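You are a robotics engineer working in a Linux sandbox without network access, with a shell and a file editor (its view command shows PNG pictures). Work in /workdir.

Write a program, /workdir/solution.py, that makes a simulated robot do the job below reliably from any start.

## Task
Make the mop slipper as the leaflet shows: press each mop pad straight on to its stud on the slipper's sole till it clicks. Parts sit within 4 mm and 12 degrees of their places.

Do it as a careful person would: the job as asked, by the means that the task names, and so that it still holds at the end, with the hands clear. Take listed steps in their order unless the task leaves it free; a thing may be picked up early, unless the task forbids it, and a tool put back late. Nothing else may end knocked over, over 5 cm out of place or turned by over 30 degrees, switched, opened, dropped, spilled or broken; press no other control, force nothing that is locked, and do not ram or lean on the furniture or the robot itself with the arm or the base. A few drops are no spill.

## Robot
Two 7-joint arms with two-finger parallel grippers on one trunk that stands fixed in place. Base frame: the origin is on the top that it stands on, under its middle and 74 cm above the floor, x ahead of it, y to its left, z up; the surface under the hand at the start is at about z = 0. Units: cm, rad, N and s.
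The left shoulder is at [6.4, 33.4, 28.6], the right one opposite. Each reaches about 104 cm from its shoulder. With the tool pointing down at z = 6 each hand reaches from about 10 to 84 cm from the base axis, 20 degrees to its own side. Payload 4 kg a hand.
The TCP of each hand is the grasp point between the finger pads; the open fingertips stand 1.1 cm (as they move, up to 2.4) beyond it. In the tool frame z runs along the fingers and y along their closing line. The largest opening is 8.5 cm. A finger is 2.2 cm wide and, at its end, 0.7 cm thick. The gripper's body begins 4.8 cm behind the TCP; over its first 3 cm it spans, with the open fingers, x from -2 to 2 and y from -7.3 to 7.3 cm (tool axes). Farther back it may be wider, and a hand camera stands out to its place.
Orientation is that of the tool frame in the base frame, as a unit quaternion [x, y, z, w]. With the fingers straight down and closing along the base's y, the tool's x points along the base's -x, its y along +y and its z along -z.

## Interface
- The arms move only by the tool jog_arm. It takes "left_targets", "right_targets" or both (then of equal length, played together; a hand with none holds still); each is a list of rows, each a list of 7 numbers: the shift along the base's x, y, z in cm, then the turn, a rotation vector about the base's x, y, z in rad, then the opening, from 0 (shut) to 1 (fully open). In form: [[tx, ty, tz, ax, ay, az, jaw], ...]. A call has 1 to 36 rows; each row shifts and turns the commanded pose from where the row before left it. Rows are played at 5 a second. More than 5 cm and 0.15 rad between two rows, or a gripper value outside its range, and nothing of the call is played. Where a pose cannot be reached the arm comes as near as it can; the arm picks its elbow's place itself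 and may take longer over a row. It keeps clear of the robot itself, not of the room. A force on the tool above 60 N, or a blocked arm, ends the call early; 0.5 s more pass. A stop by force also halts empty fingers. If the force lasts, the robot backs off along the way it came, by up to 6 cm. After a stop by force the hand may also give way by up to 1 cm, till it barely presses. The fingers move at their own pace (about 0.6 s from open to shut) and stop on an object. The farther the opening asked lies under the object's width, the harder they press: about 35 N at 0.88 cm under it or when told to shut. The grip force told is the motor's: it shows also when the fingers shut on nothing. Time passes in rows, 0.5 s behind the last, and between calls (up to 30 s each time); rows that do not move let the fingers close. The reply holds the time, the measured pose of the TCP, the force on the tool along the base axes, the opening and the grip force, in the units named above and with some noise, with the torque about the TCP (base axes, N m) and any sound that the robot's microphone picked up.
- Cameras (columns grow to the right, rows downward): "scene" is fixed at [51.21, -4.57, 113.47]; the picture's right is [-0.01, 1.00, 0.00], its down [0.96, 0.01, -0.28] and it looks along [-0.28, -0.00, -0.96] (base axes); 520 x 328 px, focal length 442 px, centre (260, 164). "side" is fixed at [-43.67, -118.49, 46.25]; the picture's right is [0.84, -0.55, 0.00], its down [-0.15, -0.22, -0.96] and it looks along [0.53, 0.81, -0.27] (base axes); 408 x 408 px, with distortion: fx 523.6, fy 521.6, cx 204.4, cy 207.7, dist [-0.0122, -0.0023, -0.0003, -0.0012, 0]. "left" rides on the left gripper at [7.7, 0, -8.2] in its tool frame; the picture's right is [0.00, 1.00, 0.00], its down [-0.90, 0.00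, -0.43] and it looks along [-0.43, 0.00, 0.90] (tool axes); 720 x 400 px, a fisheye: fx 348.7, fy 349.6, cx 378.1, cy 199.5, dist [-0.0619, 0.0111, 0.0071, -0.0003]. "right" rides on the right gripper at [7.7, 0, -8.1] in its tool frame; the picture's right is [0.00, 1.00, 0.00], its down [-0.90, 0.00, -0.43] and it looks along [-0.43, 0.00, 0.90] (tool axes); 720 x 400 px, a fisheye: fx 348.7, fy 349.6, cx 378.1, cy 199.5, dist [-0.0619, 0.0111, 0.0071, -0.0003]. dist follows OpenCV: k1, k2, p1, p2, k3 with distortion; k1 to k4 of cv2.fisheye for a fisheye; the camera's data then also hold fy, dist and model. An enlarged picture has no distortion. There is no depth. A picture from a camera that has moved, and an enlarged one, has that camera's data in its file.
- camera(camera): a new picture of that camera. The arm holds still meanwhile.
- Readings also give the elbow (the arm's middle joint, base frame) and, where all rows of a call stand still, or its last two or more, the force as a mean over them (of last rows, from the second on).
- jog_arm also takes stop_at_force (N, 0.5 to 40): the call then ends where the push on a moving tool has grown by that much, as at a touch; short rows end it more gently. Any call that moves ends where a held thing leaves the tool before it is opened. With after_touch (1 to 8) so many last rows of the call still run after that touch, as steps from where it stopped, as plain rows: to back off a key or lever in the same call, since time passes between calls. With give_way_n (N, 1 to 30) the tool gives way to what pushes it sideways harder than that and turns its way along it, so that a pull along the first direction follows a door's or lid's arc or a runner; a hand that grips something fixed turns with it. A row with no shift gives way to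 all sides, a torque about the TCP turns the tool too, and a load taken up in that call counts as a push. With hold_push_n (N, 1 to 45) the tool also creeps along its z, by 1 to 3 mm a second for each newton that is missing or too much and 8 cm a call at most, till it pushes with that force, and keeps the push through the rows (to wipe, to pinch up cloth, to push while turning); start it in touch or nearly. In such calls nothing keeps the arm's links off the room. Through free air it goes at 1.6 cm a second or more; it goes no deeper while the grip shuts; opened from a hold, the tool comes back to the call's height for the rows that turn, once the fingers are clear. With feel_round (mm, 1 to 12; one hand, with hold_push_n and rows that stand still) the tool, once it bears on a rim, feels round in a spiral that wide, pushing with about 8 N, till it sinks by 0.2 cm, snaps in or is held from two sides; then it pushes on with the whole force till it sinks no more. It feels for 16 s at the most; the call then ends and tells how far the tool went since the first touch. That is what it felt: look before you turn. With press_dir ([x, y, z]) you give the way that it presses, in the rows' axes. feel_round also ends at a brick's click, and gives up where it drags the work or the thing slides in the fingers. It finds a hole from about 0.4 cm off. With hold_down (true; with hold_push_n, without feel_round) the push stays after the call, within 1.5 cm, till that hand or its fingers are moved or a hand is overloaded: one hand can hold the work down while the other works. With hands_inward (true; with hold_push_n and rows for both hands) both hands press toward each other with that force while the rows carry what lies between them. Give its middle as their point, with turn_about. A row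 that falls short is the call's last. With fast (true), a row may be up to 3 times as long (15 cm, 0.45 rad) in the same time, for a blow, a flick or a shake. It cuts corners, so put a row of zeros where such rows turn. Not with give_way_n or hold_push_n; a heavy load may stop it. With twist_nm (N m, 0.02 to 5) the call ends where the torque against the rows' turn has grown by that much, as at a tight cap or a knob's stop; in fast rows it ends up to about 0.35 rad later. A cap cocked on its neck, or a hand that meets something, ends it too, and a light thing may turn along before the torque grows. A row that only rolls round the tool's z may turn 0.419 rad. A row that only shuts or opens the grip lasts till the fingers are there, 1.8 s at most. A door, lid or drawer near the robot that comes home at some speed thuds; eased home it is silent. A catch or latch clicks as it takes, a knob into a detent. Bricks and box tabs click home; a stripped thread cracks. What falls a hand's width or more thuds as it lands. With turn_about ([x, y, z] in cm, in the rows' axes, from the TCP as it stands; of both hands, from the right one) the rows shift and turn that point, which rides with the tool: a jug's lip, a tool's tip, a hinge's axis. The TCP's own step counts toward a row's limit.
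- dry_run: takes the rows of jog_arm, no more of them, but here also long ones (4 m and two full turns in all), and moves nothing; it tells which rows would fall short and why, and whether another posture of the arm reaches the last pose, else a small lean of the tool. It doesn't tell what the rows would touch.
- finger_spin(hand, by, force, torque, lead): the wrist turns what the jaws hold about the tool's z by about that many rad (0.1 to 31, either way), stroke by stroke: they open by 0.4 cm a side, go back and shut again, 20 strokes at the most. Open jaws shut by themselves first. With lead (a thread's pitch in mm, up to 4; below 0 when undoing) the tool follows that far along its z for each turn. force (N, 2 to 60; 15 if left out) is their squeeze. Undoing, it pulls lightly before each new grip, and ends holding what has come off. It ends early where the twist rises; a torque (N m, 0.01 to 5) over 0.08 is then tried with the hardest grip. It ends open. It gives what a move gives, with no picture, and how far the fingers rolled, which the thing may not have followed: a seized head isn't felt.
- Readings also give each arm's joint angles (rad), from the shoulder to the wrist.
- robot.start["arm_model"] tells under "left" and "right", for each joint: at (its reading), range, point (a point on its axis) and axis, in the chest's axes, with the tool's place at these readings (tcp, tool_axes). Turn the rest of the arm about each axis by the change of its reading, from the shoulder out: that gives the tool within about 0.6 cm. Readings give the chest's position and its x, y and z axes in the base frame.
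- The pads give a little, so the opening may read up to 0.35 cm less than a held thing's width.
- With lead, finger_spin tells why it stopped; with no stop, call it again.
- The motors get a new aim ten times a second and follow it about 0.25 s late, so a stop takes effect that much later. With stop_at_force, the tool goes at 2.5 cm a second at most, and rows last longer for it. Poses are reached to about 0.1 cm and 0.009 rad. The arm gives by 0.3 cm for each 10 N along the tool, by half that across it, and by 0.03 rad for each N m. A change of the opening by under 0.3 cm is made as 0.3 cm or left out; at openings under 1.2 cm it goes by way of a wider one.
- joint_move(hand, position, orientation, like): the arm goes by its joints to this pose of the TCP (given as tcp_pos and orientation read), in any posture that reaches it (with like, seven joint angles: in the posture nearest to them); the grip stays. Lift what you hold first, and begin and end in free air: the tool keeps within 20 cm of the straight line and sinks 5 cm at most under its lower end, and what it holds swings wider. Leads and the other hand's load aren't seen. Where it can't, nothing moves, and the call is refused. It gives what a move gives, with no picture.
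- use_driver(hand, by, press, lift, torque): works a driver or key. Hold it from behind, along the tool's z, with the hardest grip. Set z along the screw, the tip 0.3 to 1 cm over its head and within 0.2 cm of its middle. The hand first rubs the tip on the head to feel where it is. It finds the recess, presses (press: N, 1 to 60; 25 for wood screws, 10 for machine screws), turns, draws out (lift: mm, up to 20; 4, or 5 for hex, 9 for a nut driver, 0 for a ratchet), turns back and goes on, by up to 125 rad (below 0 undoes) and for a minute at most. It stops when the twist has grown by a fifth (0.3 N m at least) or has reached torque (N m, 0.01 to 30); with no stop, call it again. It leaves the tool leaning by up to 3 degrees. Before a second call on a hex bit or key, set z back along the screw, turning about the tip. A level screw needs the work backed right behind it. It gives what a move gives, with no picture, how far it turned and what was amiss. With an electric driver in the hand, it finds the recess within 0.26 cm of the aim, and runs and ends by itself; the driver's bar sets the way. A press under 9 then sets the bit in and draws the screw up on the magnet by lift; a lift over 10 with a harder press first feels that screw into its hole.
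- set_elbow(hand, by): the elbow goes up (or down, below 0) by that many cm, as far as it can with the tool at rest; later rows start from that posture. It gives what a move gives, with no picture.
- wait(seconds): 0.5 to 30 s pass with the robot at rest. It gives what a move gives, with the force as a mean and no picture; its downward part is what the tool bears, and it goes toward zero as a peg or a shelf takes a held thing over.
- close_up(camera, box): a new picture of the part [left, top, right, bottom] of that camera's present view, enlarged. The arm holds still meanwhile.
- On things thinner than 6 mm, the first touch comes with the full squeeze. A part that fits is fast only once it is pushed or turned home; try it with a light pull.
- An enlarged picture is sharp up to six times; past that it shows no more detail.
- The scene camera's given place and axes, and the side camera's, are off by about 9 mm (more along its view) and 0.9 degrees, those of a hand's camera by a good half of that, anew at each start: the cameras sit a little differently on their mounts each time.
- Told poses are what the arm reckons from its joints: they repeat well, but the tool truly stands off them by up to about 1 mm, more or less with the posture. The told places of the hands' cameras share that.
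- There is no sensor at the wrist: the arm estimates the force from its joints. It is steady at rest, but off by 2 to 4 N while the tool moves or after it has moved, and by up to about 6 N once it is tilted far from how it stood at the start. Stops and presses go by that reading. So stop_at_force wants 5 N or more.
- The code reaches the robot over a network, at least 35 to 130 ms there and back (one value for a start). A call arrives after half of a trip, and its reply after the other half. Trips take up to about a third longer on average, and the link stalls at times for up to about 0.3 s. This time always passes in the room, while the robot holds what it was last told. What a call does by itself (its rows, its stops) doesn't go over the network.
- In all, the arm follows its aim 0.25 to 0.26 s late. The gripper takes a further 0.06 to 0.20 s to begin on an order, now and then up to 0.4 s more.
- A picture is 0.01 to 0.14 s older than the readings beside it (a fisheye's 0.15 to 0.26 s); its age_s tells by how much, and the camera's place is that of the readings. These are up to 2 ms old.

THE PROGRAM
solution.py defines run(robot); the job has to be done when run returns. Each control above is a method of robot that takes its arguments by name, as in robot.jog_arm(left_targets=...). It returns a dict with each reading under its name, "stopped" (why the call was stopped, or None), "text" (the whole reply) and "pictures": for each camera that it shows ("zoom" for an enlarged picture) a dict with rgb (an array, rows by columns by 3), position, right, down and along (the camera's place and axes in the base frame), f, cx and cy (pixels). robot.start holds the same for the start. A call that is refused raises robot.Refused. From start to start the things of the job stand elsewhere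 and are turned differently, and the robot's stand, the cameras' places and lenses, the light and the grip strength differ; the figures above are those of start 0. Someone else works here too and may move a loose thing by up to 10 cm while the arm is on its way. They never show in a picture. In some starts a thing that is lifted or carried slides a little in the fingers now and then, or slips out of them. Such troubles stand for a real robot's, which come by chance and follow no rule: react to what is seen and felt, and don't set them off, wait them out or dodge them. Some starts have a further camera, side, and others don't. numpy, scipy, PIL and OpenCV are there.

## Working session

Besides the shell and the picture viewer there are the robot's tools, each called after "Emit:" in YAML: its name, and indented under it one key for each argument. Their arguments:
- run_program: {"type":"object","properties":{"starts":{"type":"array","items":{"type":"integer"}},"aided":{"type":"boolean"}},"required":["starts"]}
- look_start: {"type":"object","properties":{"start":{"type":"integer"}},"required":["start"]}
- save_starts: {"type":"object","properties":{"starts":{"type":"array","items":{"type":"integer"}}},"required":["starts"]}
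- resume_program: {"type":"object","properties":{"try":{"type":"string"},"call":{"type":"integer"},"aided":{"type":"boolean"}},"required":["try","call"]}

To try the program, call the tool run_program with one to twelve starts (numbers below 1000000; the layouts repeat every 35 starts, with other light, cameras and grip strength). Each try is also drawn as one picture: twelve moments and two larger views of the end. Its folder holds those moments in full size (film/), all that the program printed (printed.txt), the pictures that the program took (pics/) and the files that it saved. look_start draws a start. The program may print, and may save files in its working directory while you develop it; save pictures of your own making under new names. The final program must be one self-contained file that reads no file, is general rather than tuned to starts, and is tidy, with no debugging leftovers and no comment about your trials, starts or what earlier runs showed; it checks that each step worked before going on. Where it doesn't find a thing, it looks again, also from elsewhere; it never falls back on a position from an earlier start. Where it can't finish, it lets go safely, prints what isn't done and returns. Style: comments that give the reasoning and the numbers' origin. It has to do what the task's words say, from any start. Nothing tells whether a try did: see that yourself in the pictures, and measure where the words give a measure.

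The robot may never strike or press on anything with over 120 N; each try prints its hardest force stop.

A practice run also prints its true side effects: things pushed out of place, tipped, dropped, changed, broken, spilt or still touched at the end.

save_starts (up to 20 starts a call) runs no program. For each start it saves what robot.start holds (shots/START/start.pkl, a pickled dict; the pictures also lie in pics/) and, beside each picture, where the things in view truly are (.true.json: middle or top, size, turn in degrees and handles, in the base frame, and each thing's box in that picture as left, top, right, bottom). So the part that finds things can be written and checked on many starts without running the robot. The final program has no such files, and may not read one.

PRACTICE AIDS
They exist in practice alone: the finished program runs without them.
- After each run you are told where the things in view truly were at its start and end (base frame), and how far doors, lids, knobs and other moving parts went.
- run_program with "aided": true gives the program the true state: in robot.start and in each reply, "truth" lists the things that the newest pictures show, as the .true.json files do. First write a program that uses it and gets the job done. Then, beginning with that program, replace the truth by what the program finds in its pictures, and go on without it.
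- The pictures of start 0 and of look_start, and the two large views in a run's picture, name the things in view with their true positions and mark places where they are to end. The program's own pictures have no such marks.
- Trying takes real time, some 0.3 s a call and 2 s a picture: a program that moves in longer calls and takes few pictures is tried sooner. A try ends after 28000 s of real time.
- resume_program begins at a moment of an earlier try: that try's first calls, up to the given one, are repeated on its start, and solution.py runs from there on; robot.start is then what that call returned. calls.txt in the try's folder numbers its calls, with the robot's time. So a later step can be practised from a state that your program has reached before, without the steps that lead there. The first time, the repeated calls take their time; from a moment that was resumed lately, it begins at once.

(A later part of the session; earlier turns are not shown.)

```bash
cd /workdir/dev; cat src/e_wstray.py src/f_hand.py
```

```text
# ------------------------------------------------------- a pad that has fallen
def read_at(image, pixels):
    return cv2.remap(image.astype(np.float32), pixels.astype(np.float32), None, cv2.INTER_LINEAR)


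class Silhouette:
    """What one view tells about a pad that lies anyhow near a point."""

    def __init__(self, view, own, unexplained, background, point, reach):
        self.view, self.scale = view, view.scale(point)
        self.spill = cv2.distanceTransform(background.astype(np.uint8), cv2.DIST_L2, 3) / self.scale
        pixels = np.argwhere(unexplained)[:, ::-1]
        pixels = pixels[np.linalg.norm(pixels - view.project(point), axis=1) < reach * self.scale]
        self.extents = (pixels @ NORMALS[::3].T).max(0, initial=-np.inf)
        grey = cv2.GaussianBlur(view.grey, (0, 0), 0.07 * self.scale)
        self.detail = np.hypot(*np.gradient(grey)) * self.scale
        self.tufted = own * np.interp(self.detail, (0.4, 1.0), (-1, 1))

    def misfit(self, corners, underside, up):
        """For many poses: how far the pad would stand out into the background, how much of its
        colour it would leave uncovered, and how smooth its underside looks where that would show."""
        pixels = self.view.project(corners)
        uncovered = np.maximum(self.extents - (pixels @ NORMALS[::3].T).max(1), 0) / self.scale
        sight = underside.mean(1) - self.view.told_position
        shown = np.maximum((sight * up).sum(1) / np.linalg.norm(sight, axis=1), 0)
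        tufted = read_at(self.tufted, self.view.project(underside)).mean(1)
        return softened(read_at(self.spill, pixels)) + softened(uncovered) + 0.15 * shown * tufted


def softened(misses):
    """The mean miss in cm, with those within the tufts' raggedness counting for little."""
    return (np.hypot(misses, 0.2) - 0.2).mean(1)


def locate_stray(views, colour, kind, room, near, rng):
    """Finds a pad that isn't on the room's map, in any posture, from views of several sides; else None.

    Its rough place is where most views show its colour with no known pad to account for it.
    From there a swarm of poses is bred, in ever smaller steps, to fit the silhouettes.
    """
    shape, known = SHAPES[kind], [pad.locate(pad.shape.corners) for pad in room.all_pads if pad.colour == colour]
    own = [view.coloured(colour) for view in views]
    bare = [view.bare(room.slipper, shadows=True) for view in views]
    unexplained = [cv2.morphologyEx((mask & ~view.covered(known + room.printed_sheets(), 0.6)).astype(np.uint8),
                                    cv2.MORPH_OPEN, np.ones((3, 3))) for view, mask in zip(views, own)]
    cells = np.vstack([grid(near, 20, 0.6, z) for z in np.arange(1.3, SOLE_Z + 2 * PAD_HEIGHT, 0.6)])
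    votes = sum(view.sample(cv2.blur(new + 0.25 * mask - table, (31, 31)), cells)
                for view, new, mask, table in zip(views, unexplained, own, bare))
    votes[room.box_distance(cells) < -1.5] = 0
    if votes.max() < 0.25 * len(views) + 0.8:
        return None
    point = cells[np.unravel_index(votes.argmax(), votes.shape)]
    # On the slipper only other pads can hide it; on the table anything can.
    on_slipper = point[2] > SOLE_Z - 1
    backgrounds = [~(view.coloured("red") | view.coloured("teal") | view.fingers) for view in views] if on_slipper else bare
    reach = np.ptp(shape.outline[:, 1]) + 1
    silhouettes = [Silhouette(*masks, point, reach) for masks in zip(views, own, unexplained, backgrounds)]
    middle = np.array([*shape.grip, PAD_HEIGHT / 2])
    model = np.vstack([shape.inset(0.8, 0), shape.corners]) - middle

    def misfit(middles, turns):
        axes = turns.as_matrix()
        underside, corners = np.split(middles[:, None] + model @ axes.transpose(0, 2, 1), [len(shape.outline)], axis=1)
        gaps = room.box_distance(corners) + CORE_INSET if on_slipper else corners[..., 2]
        # The pad doesn't sink into things, but its weight makes the lower of two poses the likelier.
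        return (sum(silhouette.misfit(corners, underside, axes[:, :, 2]) for silhouette in silhouettes)
                + 6 * softened(np.minimum(gaps, 0)) + 0.12 * middles[:, 2])

    middles, turns = point + rng.normal(0, reach / 6, (4000, 3)), Rotation.from_quat(rng.normal(size=(4000, 4)))
    for step, kept in zip(np.geomspace(0.6, 0.03, 14), np.geomspace(300, 10, 14).astype(int)):
        parents = np.resize(np.argsort(misfit(middles, turns))[:kept], 200 + 5 * kept)
        changes = rng.normal(0, step, (len(parents), 6)) * (np.arange(len(parents)) >= kept)[:, None]
        middles, turns = middles[parents] + changes[:, :3], Rotation.from_rotvec(changes[:, 3:] / 2.5) * turns[parents]
    socket, axes = middles[0] - turns[0].apply(middle), turns[0].as_matrix()
    locate_stray.info = (votes.max(), point, misfit(middles[:2], turns[:2])[0], silhouettes)
    return Pad(colour, kind, np.r_[socket[:2], np.arctan2(axes[1, 0], axes[0, 0])], 0.2, socket[2], turns[0])


# ------------------------------------------------------------------ the hands
LETTING_GO = 1.5            # cm by which the fingers open to leave a pad on the table


class Link:
    """Makes the calls, and keeps the newest readings and what the microphone heard."""

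    def __init__(self, robot):
        self.robot, self.readings, self.sounds = robot, robot.start, []

    def call(self, name, **arguments):
        reply = getattr(self.robot, name)(**arguments)
        if "left_tcp_pos" in reply:
            self.readings = reply
        for line in reply["text"].splitlines():
            if line.startswith("heard"):
                self.sounds += [sound for sound in ("snap", "pop") if sound in line]
        return reply

    @property
    def clicks(self):
        """How many pads are fast by what was heard: they snap on, and pop when they come off."""
        return self.sounds.count("snap") - self.sounds.count("pop")

    def look(self, camera, box=None, fingers=()):
        if box is None:
            return View(self.call("camera", camera=camera.name)["pictures"][camera.name], camera, fingers)
        return View(self.call("close_up", camera=camera.name, box=box)["pictures"]["zoom"], camera, fingers)


def leftover_lean(axes):
    """How far from upright a pad stays when set down by a tool with these axes in the pad's frame.

    Over the table the tool can lean by 1.15 rad with its camera uppermost, and by 0.85 otherwise.
    """
    return max(np.arccos(np.clip(-axes[2, 2], -1, 1)) - (1.15 if axes[2, 0] > 0.5 else 0.85), 0)


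@dataclass
class Hold:
    """A pad in the fingers."""
    pad: Pad                # as it lay when it was taken
    axes: np.ndarray        # the tool's, in the pad's frame
    socket: np.ndarray      # in tool axes
    view: View = None       # how the pad looked when it was taken, if it was measured then

    def tool_pose(self, pose, height):
        """Where the tool has to be to put the pad down at this pose and height, as upright as it can."""
        turn = Rotation.from_euler("z", pose[2])
        hinge = np.cross(UP, turn.apply(self.axes[:, 2]))
        turn = Rotation.from_rotvec(leftover_lean(self.axes) * hinge / (np.linalg.norm(hinge) + 1e-9)) * turn
        axes, foot = turn.as_matrix() @ self.axes, height - turn.apply(self.pad.shape.corners)[:, 2].min()
        return np.r_[pose[:2], foot] - axes @ self.socket, axes

    def slide(self, view):
        """By how many cm the pad seems to have moved in the fingers since it was taken."""
        # Three patches on the line through the socket, well inside the pad and between the fingers.
        along = np.ptp(self.pad.shape.outline[:, 1]) * np.outer((-0.22, 0, 0.22), self.axes[:, 0])
        return slide_between(self.view, view, self.pad.locate(along + (PAD_HEIGHT - 0.5) * UP))

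    def balls(self):
        """Balls inside the pad's corners, in tool axes."""
        centres = self.pad.shape.inset(1.4, PAD_HEIGHT / 2) @ self.axes + self.socket
        return np.c_[centres, np.full(len(centres), 1.6)]


class Hand:
    """One arm with its gripper and its camera."""

    def __init__(self, link, side):
        self.link, self.side = link, side
        self.outward = 1 if side == "left" else -1
        self.arm = Arm(link.readings["arm_model"][side], np.array(link.readings["chest position"]))
        self.opening = FULL_OPENING
        self.camera = Camera(side)
        self.hold = None
        self.rest = self.joints             # where it waits while the other one works
        self.resting = True
        self.aim = self.pose                # rows count from the commanded pose

    def read(self, name):
        return np.array(self.link.readings[f"{self.side}_{name}"])

    @property
    def pose(self):
        return self.read("tcp_pos"), Rotation.from_quat(self.read("orientation")).as_matrix()

    @property
    def joints(self):
        return self.read("joint angles")

    def balls(self, opening=None):
        """The hand as it is, with what it holds; or empty, at a given opening."""
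        if opening is not None:
            return hand_balls(opening)
        balls = hand_balls(max(self.opening, self.read("gripper_width")))
        return np.vstack([balls, self.hold.balls()]) if self.hold else balls

    @property
    def socket(self):
        """Where the held pad's socket is."""
        position, axes = self.pose
        return position + axes @ self.hold.socket

    def still_holds(self):
        """Told to shut, the fingers close fully once the pad is gone."""
        if self.hold and self.read("gripper_width") < 2:
            self.hold = None
        return self.hold is not None

    def note(self, reply, aim):
        """A stop or a pose out of reach sets the commanded pose back to the present one."""
        arrived = not reply["stopped"] and "out of reach" not in reply["text"]
        self.aim = aim if arrived else self.pose
        return arrived

    def jog(self, position=None, axes=None, opening=None, step=3.0, rest=0, **options):
        """Goes straight, in rows of `step` cm, then rests some rows. Tells whether it arrived."""
        position = self.aim[0] if position is None else np.array(position, float)
        axes = self.aim[1] if axes is None else axes
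        self.opening = self.opening if opening is None else opening
        shift, turn = position - self.aim[0], Rotation.from_matrix(axes @ self.aim[1].T).as_rotvec()
        count = int(np.clip(max(np.linalg.norm(shift) / step, np.linalg.norm(turn) / 0.12) + 1, 1, 36 - rest))
        jaw = self.opening / FULL_OPENING
        rows = [[*(shift / count).tolist(), *(turn / count).tolist(), jaw]] * count + [[0] * 6 + [jaw]] * rest
        start, reply = self.aim[0], self.link.call("jog_arm", **{f"{self.side}_targets": rows}, **options)
        arrived = self.note(reply, (position, axes))
        if "on the row's line" in reply["text"]:        # a touch keeps the aim across the way
            self.aim = start + shift * (shift @ (self.pose[0] - start)) / (shift @ shift), axes
        return arrived

    def shift(self, by, **options):
        return self.jog(self.aim[0] + by, **options)

    def swing(self, goal, splits=2):
        """Goes by the joints to a posture. A move that is refused is tried in halves."""
        position, axes = (value[0] for value in self.arm.pose(goal))
        try:
            reply = self.link.call("joint_move", hand=self.side, position=position.tolist(), like=goal.tolist(),
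                                   orientation=Rotation.from_matrix(axes).as_quat().tolist())
        except self.link.robot.Refused:
            return splits > 0 and self.swing((self.joints + goal) / 2, splits - 1) and self.swing(goal, splits - 1)
        return self.note(reply, (position, axes))

    def look(self, box=None):
        """A picture, after a rest: pictures are a quarter second old, and the arm settles slowly."""
        self.jog(rest=1)
        position, axes = self.pose
        return self.link.look(self.camera, box, position + finger_corners(self.read("gripper_width")) @ axes.T)
```

```bash
cd /workdir/dev; sed -n 1,340p src/g_job.py
```

```text
# -------------------------------------------------------------------- the job
YAWS = np.arange(12) * np.pi / 6
WIDE_BOX, SLIPPER_BOX = [178, 0, 578, 400], [213, 35, 543, 365]     # squares of a hand's picture
HIGH, NEAR, LOW = 46, 30, 24    # cm from a camera to its target; from HIGH the fingers clear the leaflet
HOVER = 9.0                 # cm before a grasp at which the pad is measured
TIPS = tip_reach(4)         # cm beyond the TCP at about a pad's width
# Between seated pads' cores there is 1.3 cm, and only the last 0.9 cm of a finger is thinner than
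# that. So the fingertips stop this far short of the middle of a pad that is or will be among others.
SHALLOW = 0.65
LOOK_BACK, LOOK_UP = 6.5, 5.0   # from here the camera sees the stud past the held pad
# N. Push fits take up to 45, and the robot stops at 60. A pad that seems to stand on its pin
# gets less, as it would slide in the fingers from about 30 on.
MOST_PUSH, DOUBTFUL_PUSH = 48, 26
# The socket finds the pin from 0.2 cm off. After a miss the aim goes round in such steps.
AIM_OFFSETS = [(0, 0), (0, 0), (0.25, 0), (0, 0), (-0.25, 0), (0, 0.25), (0, 0), (0, -0.25)]


class Unfinished(Exception):
    """A step of the job can't be done."""


class StudHidden(Exception):
    """A stud isn't seen at its place."""


@dataclass
class Grasp:
    hand: Hand
    pad: Pad
    axes: np.ndarray        # the tool's, in the pad's frame
    short: float = SHALLOW  # cm by which the fingertips stop short of the pad's middle
    aside: float = 0.0      # cm along the closing line
    for_mounting: bool = False
    postures: np.ndarray = None
    costs: np.ndarray = None

    @property
    def width(self):
        return self.pad.shape.width(self.axes[:, 1])

    @property
    def opening(self):
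        return min(self.width + 1.8, FULL_OPENING)

    def pose(self):
        axes = self.pad.axes @ self.axes
        return self.pad.middle + axes @ (0, self.aside, -TIPS - self.short), axes

    def stations(self):
        return approach(*self.pose())


def approach(position, axes):
    """Stations along the fingers' line, down to a pose."""
    return [position - back * axes[:, 2] for back in (HOVER, HOVER / 2, 0)]


def mounting(position, axes):
    """Stations from the look at a stud to the seat on it."""
    return [position + LOOK_UP * UP - LOOK_BACK * axes[:, 0], position + LOOK_UP * UP, position]


def square_turns(kind):
    """Turns of the tool at which the fingers close across a pad's width, on parallel faces."""
    return np.pi / 2 * np.array([1, 3, 0, 2] if kind == "square" else [1, 3])


def ways_to_take(pad):
    """Costs and tool axes, in the pad's frame, of grasps across the pad or across its thickness.

    A leaning tool costs, and so do fingers askew to the faces; those hold only a standing pad.
    A pad that is let go at a lean of over 1.15 rad doesn't fall on its foot and needs another round.
    """
    quarter = Rotation.from_euler("x", np.pi / 2).as_matrix()
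    for turn in np.arange(16) * np.pi / 8:
        askew = np.abs(wrap(square_turns(pad.kind) - turn)).min()
        ways = [tool_axes(turn) @ quarter, tool_axes(turn) @ quarter.T]
        if pad.stands or askew < 0.1:
            ways += [tool_axes(turn, tilt) for tilt in 0.28 * np.arange(-11, 12)]
        for axes in ways:
            lean, leftover = np.arccos(np.clip(-pad.axes[2] @ axes[:, 2], -1, 1)), leftover_lean(axes)
            if lean < 1.2 and pad.shape.width(axes[:, 1]) < FULL_OPENING - 0.7:
                yield 3 * lean + 6 * askew + 4 * leftover ** 2 + 6 * (leftover > 1.15), axes


class Job:
    def __init__(self, robot):
        self.link = Link(robot)
        self.hands = [Hand(self.link, side) for side in ("left", "right")]
        self.scene = Camera("scene")
        self.room = Room([hand.arm.foot for hand in self.hands])
        self.rng = np.random.default_rng(0)
        self.table = grid((40, 0), 100, 0.5, 0)
        self.bare = np.zeros(self.table.shape[:2], bool)    # where the table was seen bare
        self.misses = [0] * len(SLOTS)                      # presses that gave no click
        self.hardest_click = 0.0                            # N

    # ------------------------------------------------------------ getting about
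    def other(self, hand):
        return self.hands[hand is self.hands[0]]

    def planner(self, hand, opening=None, without=(), fingertips=True):
        other = self.other(hand)
        centres, radii = other.arm.balls(other.rest, hand_balls(FULL_OPENING))
        robot_balls = np.vstack([MAST, np.c_[centres[0], radii]])
        balls = hand.balls(opening)
        return Planner(hand.arm, self.room, robot_balls, balls[fingertips | (balls[:, 2] < 0)], self.rng, without)

    def move(self, hand, postures, costs):
        """Takes the hand to the best of the postures. Returns its number, or None if it didn't get there."""
        if not len(postures) or not self.send_to_rest(self.other(hand)):
            return None
        planner = self.planner(hand)
        number, route = planner.best_route(hand.joints, postures, costs)
        if route is None:
            return None
        hand.resting = False
        legs = [leg for a, b in zip(route, route[1:]) for leg in planner.legs(a, b)]
        return number if all(hand.swing(leg) for leg in legs) else None

    def send_to_rest(self, hand):
        for _ in range(3):
            if not hand.resting:
                hand.resting = self.move(hand, hand.rest[None], np.zeros(1)) is not None
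        return hand.resting

    def spread_arms(self):
        """Both hands go up and out to the sides, clear of the cameras and of each other."""
        for hand in self.hands:
            hand.jog(np.maximum(hand.aim[0], (-np.inf, -np.inf, 42)))
            hand.rest = hand.joints
        for hand in self.hands + self.hands[:1]:
            axes = [tool_axes(hand.outward * yaw) for yaw in (0.4, 1.4, 2.4)]
            _, postures, costs = self.planner(hand).postures(hand.joints, [[(12, hand.outward * 68, 46)]] * 3, axes)
            if abs(hand.aim[0][1]) < 67:
                self.move(hand, postures, costs)
            hand.rest, hand.resting = hand.joints, True

    def aim_camera(self, hand, target, distance, avoid=()):
        """Points the hand's camera at a target, from a side not to be avoided. Returns that side."""
        ways = [(yaw, tilt) for yaw in YAWS for tilt in (0, 0.3, -0.3, -0.6)
                if all(abs(wrap(yaw - used)) > 1.5 for used in avoid)]
        if not ways:
            return None
        axes = [tool_axes(*way) for way in ways]
        stations = [[target - a @ (CAMERA_AT + distance * CAMERA_ALONG)] for a in axes]
        which, postures, costs = self.planner(hand).postures(hand.joints, stations, axes, least=2, tries=9)
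        number = self.move(hand, postures, costs + 3 * np.abs(np.array(ways)[which, 1]))
        return None if number is None else ways[which[number]][0]

    def hands_near(self, target):
        return sorted(self.hands, key=lambda hand: np.linalg.norm(hand.arm.foot[:2] - target[:2]))

    def views_of(self, targets):
        """Wide pictures of the targets, each by the nearer hand that can look there."""
        for target in targets:
            for hand in self.hands_near(target):
                if self.aim_camera(hand, np.r_[target, SOLE_Z], HIGH) is not None:
                    yield hand.look()
                    break

    def views_round(self, place):
        """Close pictures of a place from four sides, or from as many as the hands get to."""
        views, sides = [], []
        for distance, hand in itertools.product((NEAR, HIGH), self.hands_near(place)):
            while len(views) < (4 if distance == NEAR else 3):
                side = self.aim_camera(hand, np.r_[place, SOLE_Z - 2], distance, sides)
                if side is None:
                    break
                hand.jog(opening=FULL_OPENING, rest=2)
                views.append(hand.look(WIDE_BOX))
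                sides.append(side)
        return views

    def scene_view(self):
        for hand in self.hands:
            self.send_to_rest(hand)
        return self.link.look(self.scene)

    # ----------------------------------------------------------------- looking
    def find_slipper(self, first_views):
        """Looks in these views, then with the hands from above the table in front. Returns the view."""
        lookouts = [np.array([x, y]) for x in (35, 62, 15) for y in (0, 35, -35)]
        for view in itertools.chain(first_views, self.views_of(lookouts)):
            pose, score = search_slipper(view, view.on_plane(view.centre, STUD_Z), 55, self.room.seated)
            if score > 0.85:        # wrong places reach about 0.7
                self.place_slipper(pose)
                return view
        raise Unfinished("the slipper wasn't found")

    def place_slipper(self, pose):
        self.room.slipper = pose
        self.room.visited += list(placed(pose, STUDS[(0, -1), :2]))
        self.room.seated = {number: self.seat(number) for number in self.room.seated}

    def seat(self, number):
        """A slot's pad as it is to sit."""
        slot, slipper = SLOTS[number], self.room.slipper
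        return Pad(slot.colour, slot.kind, np.r_[placed(slipper, slot.stud), slipper[2]], foot=SOLE_Z)

    def survey(self, hand):
        """Calibrates the hand's camera on the studs, and maps the table from the same places.

        Three sides tell the camera's shift from the slipper's place; a nearer look, once the
        leaflet is known, tells the camera's turn from its shift.
        """
        sightings, sides, views, misfit = [], [], [], np.inf
        for distance in (HIGH, HIGH, HIGH, LOW):
            if distance == LOW:
                sides = []
                self.map_table(views)
            side = self.aim_camera(hand, np.r_[self.room.slipper[:2], STUD_Z], distance, sides)
            if side is None:
                continue
            sides.append(side)
            view, pose = hand.look(SLIPPER_BOX if distance == HIGH else WIDE_BOX), self.room.slipper
            if distance == HIGH:
                views.append(hand.look())
                pose = search_slipper(view, pose, 25)[0]
            studs = sight_studs(view, pose, range(len(SLOTS)))
            if len(studs) >= (len(SLOTS) if distance == HIGH else 5):
                sightings.append((view, list(studs), view.project(np.array(list(studs.values())))))
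                pose, misfit = calibrate(hand.camera, sightings, pose)
                self.place_slipper(pose)
        for view in views:
            self.note_pads(view)
        return len(sightings) >= 3 and misfit < 0.7

    def map_table(self, views):
        for view in views:
            self.bare |= view.sample(view.bare(self.room.slipper), self.table) > 0.5
        pose, score = find_leaflet(self.bare, self.table, self.room.slipper)
        if score > 0.87:
            self.room.leaflet = pose

    def note_pads(self, view):
        """Enters the loose pads that a view shows, and strikes out those whose place is bare."""
        bare, fresh = view.bare(self.room.slipper, shadows=view.camera is not self.scene), []
        for blob in (blob for colour in ("red", "teal") for blob in blobs(view, colour, bare)):
            over_sole = view.on_plane(blob.pixels.mean(0), SOLE_Z + PAD_HEIGHT / 2)
            if blob.free.mean() < 0.5 or self.room.over_sole(over_sole):
                continue
            pad, misfit = blob.identify()
            if misfit > 3:
                continue
            if blob.free.mean() < 0.85 or misfit > 1.5:     # partly hidden: it may be of another kind
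                pad.blur += 1
            if view.camera is self.scene:                   # that camera isn't calibrated
                pad.blur += 0.4
            twins = [old for old in self.room.pads if old.colour == pad.colour and old not in fresh
                     and np.linalg.norm(old.pose[:2] - pad.pose[:2]) < 4.5]
            if all(pad.blur < 1.5 * old.blur + 0.05 for old in twins):
                self.room.pads = [old for old in self.room.pads if old not in twins] + [pad]
                self.room.visited.append(pad.pose[:2])
                twins = [pad]
            fresh += twins
        if view.camera is not self.scene:
            self.room.pads = [pad for pad in self.room.pads if pad in fresh
                              or view.sample(bare, grid(pad.pose, 1, 1, PAD_HEIGHT / 2)).min() < 0.5]

    def pads_for(self, slot):
        return [pad for pad in self.room.pads if (pad.colour, pad.kind) == (slot.colour, slot.kind)]

    def search(self, slot):
        """Looks at doubtful pads, and then all over the table."""
        likely = [pad.pose[:2] for pad in self.room.pads if pad.colour == slot.colour and pad.blur > 0.3]
        everywhere = sorted(itertools.product((-5, 25, 55, 85), (-75, -45, -15, 15, 45, 75)),
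                            key=lambda place: np.linalg.norm(place - self.room.slipper[:2]))
        scene = (self.scene_view() for _ in range(1))
        for view in itertools.chain(self.views_of(likely), scene, self.views_of(everywhere)):
            self.note_pads(view)
            if self.pads_for(slot):
                return
        raise Unfinished(f"{slot} wasn't found")

    # ------------------------------------------------------- choosing a grasp
    def reach_cost(self, hand, postures):
        """A change of hands costs the other one's way to its rest; a hand that sees badly is the last choice."""
        return travel(hand.joints, postures) + 3 * (not self.other(hand).resting) + 20 * (not hand.camera.calibrated)

    def mounting_grasp(self, pads, number):
        """The best upright grasp from which the same hand can also seat the pad; None if none."""
        seated, found = self.seat(number), []
        turns, period = square_turns(seated.kind), 2 * np.pi / seated.shape.symmetry
        for hand in self.hands:
            seats = [Grasp(hand, seated, tool_axes(turn)) for turn in turns]
            seat, seat_postures, seat_costs = self.planner(hand, seats[0].width, self.room.seated.values()).postures(
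                hand.joints, [mounting(*seat.pose()) for seat in seats], [seat.pose()[1] for seat in seats])
            for pad, turn in itertools.product(pads, turns):
                suits = np.abs(wrap(turns[seat] - turn, period)) < 0.1
                if not suits.any():
                    continue
                grasp = Grasp(hand, pad, tool_axes(turn), for_mounting=True)
                planner = self.planner(hand, grasp.opening, [pad])
                _, grasp.postures, costs = planner.postures(hand.joints, [grasp.stations()], [grasp.pose()[1]])
                if len(costs):
                    carry = travel(grasp.postures[:, None], seat_postures[suits]) + seat_costs[suits]
                    grasp.costs = costs + carry.min(1) + 2 * pad.blur
                    found.append(grasp)
        return self.cheapest(found)

    def fetching_grasp(self, pad):
        """The best of all grasps, tilted and askew ones too, for a pad that has to be moved; None if none."""
        found, best = [], np.inf
        for cost, axes in sorted(ways_to_take(pad), key=lambda way: way[0]):
            if cost > best + 2:
                break
            # Across the thickness the hold is always shallow, as one finger ends up under the pad.
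            shorts = [SHALLOW] if abs(axes[2, 1]) > 0.5 else [0, SHALLOW]
            for hand in (hand for hand in self.hands if np.linalg.norm(pad.middle - hand.arm.foot) < 104):
                grasp = max((Grasp(hand, pad, axes, short, aside) for short in shorts for aside in (0, -0.25, 0.25, -0.5, 0.5)),
                            key=lambda grasp: self.finger_room(grasp) - 0.3 * grasp.short)
                if self.finger_room(grasp) < 0.25:
                    continue
                _, grasp.postures, costs = self.planner(hand, grasp.opening, [pad], fingertips=False).postures(
                    hand.joints, [grasp.stations()], [grasp.pose()[1]], tries=12)
                if len(costs):
                    grasp.costs, best = costs + cost - 4 * self.finger_room(grasp), min(best, cost)
                    found.append(grasp)
        return self.cheapest(found)

    def finger_room(self, grasp):
        """How far the open fingertips stay from the core of their pad and from those of its neighbours."""
        position, axes = grasp.pose()
        tips = position + finger_corners(grasp.opening)[:, :6] @ axes.T
        way_in = np.array([tips - back * axes[:, 2] for back in (0, 2, 4)])
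        return min(self.room.box_distance(way_in, [grasp.pad]).min() + CORE_INSET, self.room.leaflet_distance(way_in).min(),
                   (grasp.opening - grasp.width) / 2 - abs(grasp.aside))

    def cheapest(self, grasps):
        return min(grasps, key=lambda g: (g.costs + self.reach_cost(g.hand, g.postures)).min(), default=None)

    # ----------------------------------------------------------- handling a pad
    def go_to(self, grasp):
        grasp.hand.jog(opening=grasp.opening, rest=2)
        return self.move(grasp.hand, grasp.postures, grasp.costs) is not None

    def sight(self, grasp):
```

```bash
cd /workdir/dev; sed -n 341,660p src/g_job.py; cat z_debug.py z_sab.py
```

```text
        """Measures a standing pad from just before its grasp. False if it isn't as the grasp expects it."""
        expected = grasp.pad
        self.room.pads.remove(expected)
        self.note_pads(grasp.hand.look(WIDE_BOX))
        for pad in self.pads_for(expected):
            turned = wrap(pad.pose[2] - expected.pose[2], 2 * np.pi / pad.shape.symmetry)
            if np.linalg.norm(pad.middle - expected.middle) < 1 and abs(turned) < 0.12:
                pad.pose[2] = expected.pose[2] + turned
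                grasp.pad = pad
                return True
        return False

    def take(self, grasp):
        """Closes the fingers on the pad and lifts it. False if they met something or came up empty."""
        hand, (position, axes), above = grasp.hand, grasp.pose(), grasp.stations()[0]
        if hand.jog(above, axes) and hand.jog(position, step=0.5, stop_at_force=6):
            hand.jog(opening=0, rest=3)
            hand.hold = self.measure_hold(grasp)
        self.room.pads = [pad for pad in self.room.pads if pad is not grasp.pad]
        if not hand.hold:
            hand.jog(opening=grasp.opening, rest=3)
        hand.jog(above, axes, step=1.5)
        return hand.still_holds()

    def measure_hold(self, grasp):
        """How the pad sits in the fingers, seen while it still stands on the table; None if they are empty."""
        hand, pad = grasp.hand, grasp.pad
        width, view = hand.read("gripper_width"), None
        if width < 2:
            return None
        if grasp.for_mounting and abs(width - grasp.width) < 0.4:
            view = hand.look(WIDE_BOX)
            pose = measure_pad(view, pad)
            if pose is None or self.room.on_base_plate(placed(pose, pad.shape.outline)):
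                view = None
            else:
                pad.pose = pose
        position, axes = hand.pose
        return Hold(pad, pad.axes.T @ axes, axes.T @ (pad.locate(np.zeros(3)) - position), view)

    def free_places(self, hand):
        """Places on the bare table at a handy distance, the roomiest and nearest first."""
        room_round = cv2.distanceTransform(self.bare.astype(np.uint8), cv2.DIST_L2, 5)[::6, ::6] * 0.5
        places = self.table[::6, ::6][room_round > 4.5]
        clear = np.minimum(self.room.distance(places), room_round[room_round > 4.5] + 1.5)
        reach = np.linalg.norm(places - hand.arm.foot, axis=1)
        way = cdist(places[:, :2], [hand.aim[0][:2], self.room.slipper[:2]]).sum(1)
        cost = 0.05 * way - np.minimum(clear, 9) + self.rng.uniform(0, 1.5, len(places))    # not always the same one
        good = (clear > 5) & (reach > 27) & (reach < 68)
        return places[good][np.argsort(cost[good])]

    def set_down(self, hand, number=None):
        """Puts the held pad on the table, if it can where it can be taken for slot `number`.

        Returns the pad as it should stand then, or None if it left the fingers on the way.
        """
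        hold, tried = hand.hold, []
        opening = min(hand.read("gripper_width") + LETTING_GO, FULL_OPENING)
        for place in self.free_places(hand):
            if not hand.still_holds():
                return None
            if any(np.linalg.norm(place - old) < 5 for old in tried):
                continue
            tried.append(place)
            poses = [hold.tool_pose((*place[:2], yaw), 0) for yaw in YAWS]
            which, postures, costs = self.planner(hand, opening).postures(
                hand.joints, [approach(*pose) for pose in poses], [pose[1] for pose in poses], least=0.6, tries=9)
            if not len(which):
                continue
            k = which[np.argmin(costs + travel(hand.joints, postures))]
            pad = Pad(hold.pad.colour, hold.pad.kind, np.r_[place[:2], YAWS[k]], 0.3)
            if number is not None and len(tried) < 20 and self.mounting_grasp([pad], number) is None:
                continue
            if self.move(hand, postures[which == k], costs[which == k]) is None or not hand.still_holds():
                continue
            position, axes = poses[k]
            hand.jog(position, axes, step=0.4, stop_at_force=7)
            landed = hand.still_holds() and hand.pose[0][2] < position[2] + 1.5     # else something is in the way
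            if landed:
                hand.jog(opening=opening, rest=3)
                hand.hold = None
            hand.jog(approach(position, axes)[0], axes, step=1.5)
            if landed:
                return pad
        if hand.still_holds():
            raise Unfinished("there is no room to put a pad down")
        return None

    def mount(self, hand, number):
        """Carries the held pad to its stud and presses it on. False if it isn't on."""
        hold = hand.hold
        turns = np.linspace(0, 2 * np.pi, hold.pad.shape.symmetry, endpoint=False)
        seats = [hold.tool_pose(self.seat(number).pose + (0, 0, turn), SOLE_Z) for turn in turns]
        planner = self.planner(hand, hand.read("gripper_width"), self.room.seated.values())
        which, postures, costs = planner.postures(hand.joints, [mounting(*s) for s in seats], [s[1] for s in seats],
                                                  tries=48)
        k = self.move(hand, postures, costs)
        if k is None:
            return False
        seat, axes = seats[which[k]]
        for _ in range(3):
            if not hand.jog(mounting(seat, axes)[0], axes) or not hand.still_holds():
                return False
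            view = hand.look(WIDE_BOX)
            if not hand.still_holds() or hold.slide(view) > 0.1:
                return False
            stud = self.measure_stud(view, number)
            if stud is None:
                raise StudHidden
            target = stud[:2] + spin(self.room.slipper[2]) @ AIM_OFFSETS[self.misses[number] % len(AIM_OFFSETS)]
            seat, axes = hold.tool_pose((*target, self.room.slipper[2] + turns[which[k]]), SOLE_Z)
            if (hand.jog(seat + LOOK_UP * UP, axes) and hand.jog(seat + 1.2 * UP, step=0.5, stop_at_force=9, rest=1)
                    and hand.still_holds()):
                # Poses are reached to 0.1 cm but read to 0.01 cm: take the rest out.
                hand.shift(np.r_[target - hand.socket[:2], 0], rest=2)
                if self.press(hand, MOST_PUSH):
                    # A wider opening would lever a neighbour off.
                    hand.jog(opening=hand.read("gripper_width") + 0.35, rest=3)
                    hand.hold = None
                    self.room.seated[number] = self.seat(number)
                self.misses[number] += hand.still_holds()
            hand.jog(np.r_[hand.aim[0][:2], seat[2] + LOOK_UP + 2], step=1.0)
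            if number in self.room.seated:
                return True
        return False

    def measure_stud(self, view, number):
        """Where a stud is now, as the slipper lies loose in its cradle; None if it isn't seen."""
        studs = sight_studs(view, self.room.slipper, self.open_slots(), span=1.0)
        if number not in studs:
            return None
        seen, before = np.array(list(studs.values()))[:, :2], self.room.slipper

        def misses(pose):       # studs are good to 0.03 cm; with only one, the yaw stays
            return np.r_[(placed(pose, STUDS[list(studs), :2]) - seen).ravel() / 0.03, (pose[2] - before[2]) / 0.02]

        self.place_slipper(least_squares(misses, before, loss="soft_l1").x)
        return studs[number]

    def press(self, hand, most):
        """Pushes straight down, harder step by step, till it clicks; then takes the push off."""
        clicks, idle, held = self.link.clicks, hand.read("contact_force")[2], hand.still_holds()
        lag = hand.aim[0] - hand.pose[0]
        hand.shift(-1.6 * UP, step=0.2, stop_at_force=6)
        for _ in range(12):
            push = hand.read("contact_force")[2] - idle
            if self.link.clicks > clicks:
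                self.hardest_click = max(self.hardest_click, push)
                break
            if held and not hand.still_holds():
                break
            foot = hand.socket[2] if held else hand.pose[0][2] - tip_reach(0) - PAD_HEIGHT
            missing = (most if foot < (STUD_Z + PIN_Z) / 2 else min(most, DOUBTFUL_PUSH)) - push
            # The arm gives by 0.3 cm for 10 N.
            if foot < SOLE_Z - 0.3 or missing < 2 or not hand.shift(-0.03 * min(7, missing) * UP, rest=1):
                break
        hand.jog(hand.pose[0] + lag)        # sideways, too: the stud has drawn the hand to its middle
        return self.link.clicks > clicks

    # ---------------------------------------------------------------- mishaps
    def point_at(self, point):
        """Brings shut fingertips to 1.2 cm over a point. Returns that hand, or None."""
        position, axes = point + (tip_reach(0) + 1.2) * UP, [tool_axes(yaw) for yaw in YAWS]
        for hand in self.hands_near(point):
            hand.jog(opening=0, rest=2)
            _, postures, costs = self.planner(hand).postures(hand.joints, [approach(position, a) for a in axes], axes, tries=9)
            if self.move(hand, postures, costs) is not None:
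                hand.jog(position, step=0.5, stop_at_force=7, rest=1)
                return hand
        return None

    def drag(self, pad):
        """Slides a pad under the shut fingertips, away from what keeps the open ones from it."""
        if pad.middle[2] > SOLE_Z:
            way = 1.2 * spin(self.room.slipper[2])[:, 0]       # the seated pads are toward the heel
        else:
            ways = 3 * NORMALS
            way = ways[self.room.distance(np.c_[pad.middle[:2] + ways, np.full(len(ways), PAD_HEIGHT)]).argmax()]
        # A plumb line through the middle leaves an upright pad by its top, one on its side by a flank.
        top = pad.middle + UP * min(PAD_HEIGHT / 2 / (abs(pad.axes[2, 2]) + 1e-9), 1.8)
        hand = self.point_at(top)
        if hand:
            above = hand.aim[0] + (HOVER - 1) * UP
            if not hand.shift(-2 * UP, step=0.1, stop_at_force=5):
                hand.shift(-0.17 * UP)      # about 5 N
                hand.shift(np.r_[way, 0], step=0.2, stop_at_force=12)
            hand.jog(np.r_[hand.aim[0][:2], above[2]], step=1.0)

    def rescue(self, slot, places, must_move=False):
        """Looks at these places for a pad that got away, and sees that it stands free on the table."""
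        for _ in range(len(places) + 7):
            if not places:
                return
            pad = locate_stray(self.views_round(places[0]), slot.colour, slot.kind, self.room, places[0], self.rng)
            if pad is None:
                places = [place for place in places if np.linalg.norm(place - places[0]) > 8]
                continue
            number = min(self.open_slots(), key=lambda k: np.linalg.norm(self.seat(k).middle - pad.middle))
            if self.link.clicks > len(self.room.seated) and np.linalg.norm(self.seat(number).middle - pad.middle) < 0.6:
                self.room.seated[number] = self.seat(number)        # it has clicked on under the fingertips
                return
            self.room.visited.append(pad.middle[:2])
            grasp, places = self.fetching_grasp(pad), [pad.middle[:2]]
            if grasp and pad.stands and self.room.distance(pad.middle) > 4 and not must_move:
                self.room.pads.append(Pad(pad.colour, pad.kind, pad.pose, pad.blur))
                return
            if not (grasp and self.go_to(grasp) and self.take(grasp)):
                self.drag(pad)
                continue
            self.set_down(grasp.hand)
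            places, must_move = [grasp.hand.pose[0][:2], self.room.slipper[:2]] + places, False

    def missing_pads(self):
        """The numbers of the slots that were filled but don't show their pad now."""
        views = self.views_round(self.room.slipper[:2])
        return [number for number, pad in self.room.seated.items() if views and np.mean(
            [view.sample(view.coloured(pad.colour) | view.fingers, pad.locate(pad.shape.inset(0.8, PAD_HEIGHT))[None])
             for view in views]) < 0.6]

    def make_fast(self):
        """After a pop, presses the seated pads again, the latest first, till the clicks add up."""
        if self.link.clicks >= len(self.room.seated):
            return
        for number in self.missing_pads():
            self.rescue(SLOTS[number], [self.room.seated.pop(number).pose[:2]])
        for pad in reversed(self.room.seated.values()):
            hand = self.link.clicks < len(self.room.seated) and self.point_at(pad.locate(PAD_HEIGHT * UP))
            if hand:
                self.press(hand, self.hardest_click + 7)
                hand.shift(HOVER * UP, step=1.0)
        if self.link.clicks < len(self.room.seated):
            raise Unfinished("a pad has come loose and doesn't click on again")

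    # -------------------------------------------------------------- the steps
    def try_pad(self, number):
        """One go at a slot: takes a pad for it, and mounts it or moves it to a handier place."""
        slot = SLOTS[number]
        if not self.pads_for(slot):
            self.search(slot)
        pads = sorted(self.pads_for(slot), key=lambda pad: pad.blur + self.rng.uniform(0, 0.3))
        grasp = self.mounting_grasp(pads, number) or next(filter(None, map(self.fetching_grasp, pads)), None)
        if grasp is None:
            self.room.pads.remove(pads[0])
            self.rescue(slot, [pads[0].pose[:2]])
            return
        hand, origin = grasp.hand, grasp.pad.pose[:2]
        if not self.go_to(grasp):
            return
        if not self.sight(grasp):
            if not any(np.linalg.norm(pad.pose[:2] - origin) < 12 and pad.blur < 1 for pad in self.pads_for(slot)):
                self.room.pads = [pad for pad in self.room.pads if np.linalg.norm(pad.pose[:2] - origin) > 3]
                self.rescue(slot, [origin], must_move=True)
            return
        try:
            if self.take(grasp) and hand.hold.view and self.mount(hand, number):
                return
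        except StudHidden:      # something lies on it, or the slipper was moved
            self.room.pads += filter(None, [self.set_down(hand, number)])
            self.rescue(slot, [self.seat(number).pose[:2]])
            self.find_slipper(self.views_of([self.room.slipper[:2]]))
            return
        pad = self.set_down(hand, number) if hand.still_holds() else None
        if pad and not grasp.for_mounting:
            self.room.pads.append(pad)
        else:                   # it fell, or it didn't sit or behave as a standing pad would
            self.rescue(slot, [hand.pose[0][:2], self.room.slipper[:2], origin])

    def do(self):
        self.spread_arms()
        self.note_pads(self.find_slipper([self.scene_view()]))
        for hand in self.hands:
            hand.camera.calibrated = self.survey(hand) or self.survey(hand)
        if not any(hand.camera.calibrated for hand in self.hands):
            raise Unfinished("the studs aren't seen clearly")
        goes = [0] * len(SLOTS)
        while self.open_slots():
            number = self.open_slots()[0]
            goes[number] += 1
            if goes[number] > 12:
                raise Unfinished(f"{SLOTS[number]} didn't go on")
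            self.try_pad(number)
            self.make_fast()
            if not self.open_slots():
                for number in self.missing_pads():
                    self.rescue(SLOTS[number], [self.room.seated.pop(number).pose[:2]])

    def open_slots(self):
        return [number for number in range(len(SLOTS)) if number not in self.room.seated]

    def withdraw(self):
        """Leaves the hands empty and clear of the work."""
        for hand in sorted(self.hands, key=lambda hand: hand.hold is None):
            if hand.still_holds():
                # With no place found for it, the pad goes straight down on to whatever is there.
                hand.shift(-hand.socket[2] * UP, step=0.5, stop_at_force=7)
                hand.jog(opening=min(hand.read("gripper_width") + LETTING_GO, FULL_OPENING), rest=3)
                hand.hold = None
                hand.shift(-HOVER * hand.aim[1][:, 2])
            self.send_to_rest(hand)


def run(robot):
    job = Job(robot)
    for step in (job.do, job.withdraw):
        try:
            step()
        except (Unfinished, robot.Refused) as trouble:
            print("Stopped:", trouble)
    for number in job.open_slots():
        print("Not done:", SLOTS[number])


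# ---- development logging (not part of the final program)
import functools, pickle, traceback
_LOG=open('log.txt','w',buffering=1); _DEPTH=[0]
def _short(x):
    if isinstance(x,Pad): return '%s %s (%.2f %.2f %.1f) b%.2f'%(x.colour,x.kind,x.pose[0],x.pose[1],np.degrees(wrap(x.pose[2])),x.blur)+('' if x.tumble is None else ' MID %s TILT %.0f'%(x.middle.round(1).tolist(),np.degrees(np.arccos(x.axes[2,2]))))
    if isinstance(x,Grasp): return 'G[%s %s y%s z%s s%.1f a%.1f %s c%.1f]'%(x.hand.side,_short(x.pad),x.axes[:,1].round(1).tolist(),x.axes[:,2].round(1).tolist(),x.short,x.aside,'mount' if x.for_mounting else 'FETCH',x.costs.min() if x.costs is not None else -1)
    if isinstance(x,Hold): return 'H[y %s socket %s]'%(x.axes[:,1].round(2),x.socket.round(2))
    if isinstance(x,Hand): return x.side
    if isinstance(x,np.ndarray): return str(x.round(2).tolist()) if x.size<8 else 'arr%s'%(x.shape,)
    if isinstance(x,(float,np.floating)): return '%.2f'%x
    if isinstance(x,(list,tuple)): return '('+', '.join(_short(y) for y in x[:4])+')'
    if isinstance(x,dict): return 'keys%s'%list(x)
    if isinstance(x,(bool,np.bool_,int,np.integer,str,type(None),Slot)): return str(x)
    return ''
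def log(*a): print('  '*_DEPTH[0]+' '.join(str(x) for x in a),file=_LOG)
def _trace(f,name,enter=False,after=None):
    @functools.wraps(f)
    def g(*a,**k):
        if enter: log('>',name,*[_short(x) for x in a]); _DEPTH[0]+=1
        try: r=f(*a,**k)
        finally: _DEPTH[0]-=enter
        log('<',name,_short(r),after(*a) if after else ''); return r
    return g
for _n in ('survey','search','take','sight','set_down','mount','press','try_pad','find_slipper','rescue','drag','missing_pads','point_at','withdraw'):
    if hasattr(Job,_n): setattr(Job,_n,_trace(getattr(Job,_n),_n,True))
for _n in ('mounting_grasp','fetching_grasp','measure_hold'): setattr(Job,_n,_trace(getattr(Job,_n),_n))
Job.measure_stud=_trace(Job.measure_stud,'measure_stud',after=lambda s,*a:_short(s.room.slipper*[1,1,57.296]))
Job.map_table=_trace(Job.map_table,'map_table',after=lambda s,*a:_short(s.room.leaflet))
Job.note_pads=_trace(Job.note_pads,'note_pads',after=lambda s,*a:'; '.join(_short(p) for p in s.room.pads))
Hold.slide=_trace(Hold.slide,'slide')
for _n in ('search_slipper','calibrate','find_leaflet','sight_studs'): globals()[_n]=_trace(globals()[_n],_n)
_ls=locate_stray; _N=[0]; _TRUTH={}
def locate_stray(views,colour,kind,room,near,rng):
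    locate_stray.info=None; r=_ls(views,colour,kind,room,near,rng); _N[0]+=1
    d=lambda p:(p.colour,p.kind,p.pose,p.blur,p.foot)
    T=[t for t in _TRUTH.values() if t['name'].startswith(colour+' '+kind) and np.hypot(*(t['centre'][:2]-near))<25 and all(np.linalg.norm(p.middle-t['centre'])>1.2 for p in room.all_pads)]
    pickle.dump(dict(n=_R[0].n,nv=len(views),fingers=[np.packbits(v.fingers) for v in views],cams=[(v.camera.error,v.camera.table) for v in views],colour=colour,kind=kind,near=near,slipper=room.slipper,leaflet=room.leaflet,pads=[d(p) for p in room.pads],seated={k:d(p) for k,p in room.seated.items()},truth=T),open('stray%02d.pkl'%_N[0],'wb'))
    log('< STRAY',_N[0],len(views),_short(r),_short(locate_stray.info),'TRUE',[(t['centre'],t['yaw'],t['tilt']) for t in T]); return r
_vr=Job.views_round
def _vr2(s,place): _TRUTH.clear(); return _vr(s,place)
Job.views_round=_vr2
_R=[None]
measure_pad=_trace(measure_pad,'measure_pad')
_press=Job.press
def _press2(s,hand,most):
    r=_press(s,hand,most)
    if hand.hold:
        z=hand.socket[2]
        if abs(z-8.2)>0.15:
            log('AFTER PRESS foot %.2f'%z); hand.hold.slide(s.link.look(hand.camera,WIDE_BOX))
    return r
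Job.press=_press2
class _Robot:
    def __init__(s,robot): s.r=robot; s.start=robot.start; s.Refused=robot.Refused; s.n=0; _R[0]=s
    def __getattr__(s,name):
        def f(**kw):
            s.n+=1
            try: L=getattr(s.r,name)(**kw)
            except s.r.Refused as e: log('#%d'%s.n,name,'REFUSED',e,np.round(kw.get('position',0),1)); raise
            if 'left_tcp_pos' not in L: _TRUTH.update({(t['name'],*t['centre']):t for t in L.get('truth',[]) if 'mop pad' in t['name']})
            h=kw.get('hand') or ('left' if 'left_targets' in kw else 'right')
            extra=[l[:200] for l in L['text'].split('\n') if not l.startswith(('left_','right_','chest','clock','stops so','hardest')) and 'joints allow' not in l]
            if 'left_tcp_pos' in L: log('#%d'%s.n,name[:3],h[0],L['clock'],L[h+'_tcp_pos'],'F',L[h+'_contact_force'],'w',L[h+'_gripper_width'],L[h+'_grasp_force'],extra or '',L['stopped'] or '')
            else: log('#%d'%s.n,name,kw['camera'],[e for e in extra if 'heard' in e] or '',[(t['name'][:-8],t['centre'],t['yaw'],t['tilt']) for t in L.get('truth',[]) if 'mop pad' in t['name'] and (t['centre'][2] not in (1.3,9.5) or t['tilt'])] or '')
            return L
        return f
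_run=run
def run(robot):
    try: _run(_Robot(robot))
    except Exception: log(traceback.format_exc()); raise

# ---- saboteur: lets pads go over the slipper
_ms=Job.measure_stud; _SAB={}; _RNG=[]
def _ms2(s,view,number):
    r=_ms(s,view,number)
    if not _RNG: _RNG.append(np.random.default_rng(int(abs(s.room.slipper[0])*1e4)))
    g=_RNG[0]; hand=[h for h in s.hands if h.hold][0]
    if r is not None and number not in _SAB:
        _SAB[number]=1; mode=g.choice(['look','slot','wide','none'],p=SAB_P)
        if mode!='none':
            back=hand.aim[0].copy(); log('SABOTAGE',mode)
            if mode!='look': hand.shift(np.r_[r[:2]-hand.socket[:2]+g.normal(0,0.6 if mode=='slot' else 2.5,2),0])
            hand.jog(opening=hand.read('gripper_width')+1.5,rest=2); hand.jog(opening=0,rest=3); hand.jog(back)
    return r
Job.measure_stud=_ms2
SAB_P=[.15,.25,.3,.3]
```

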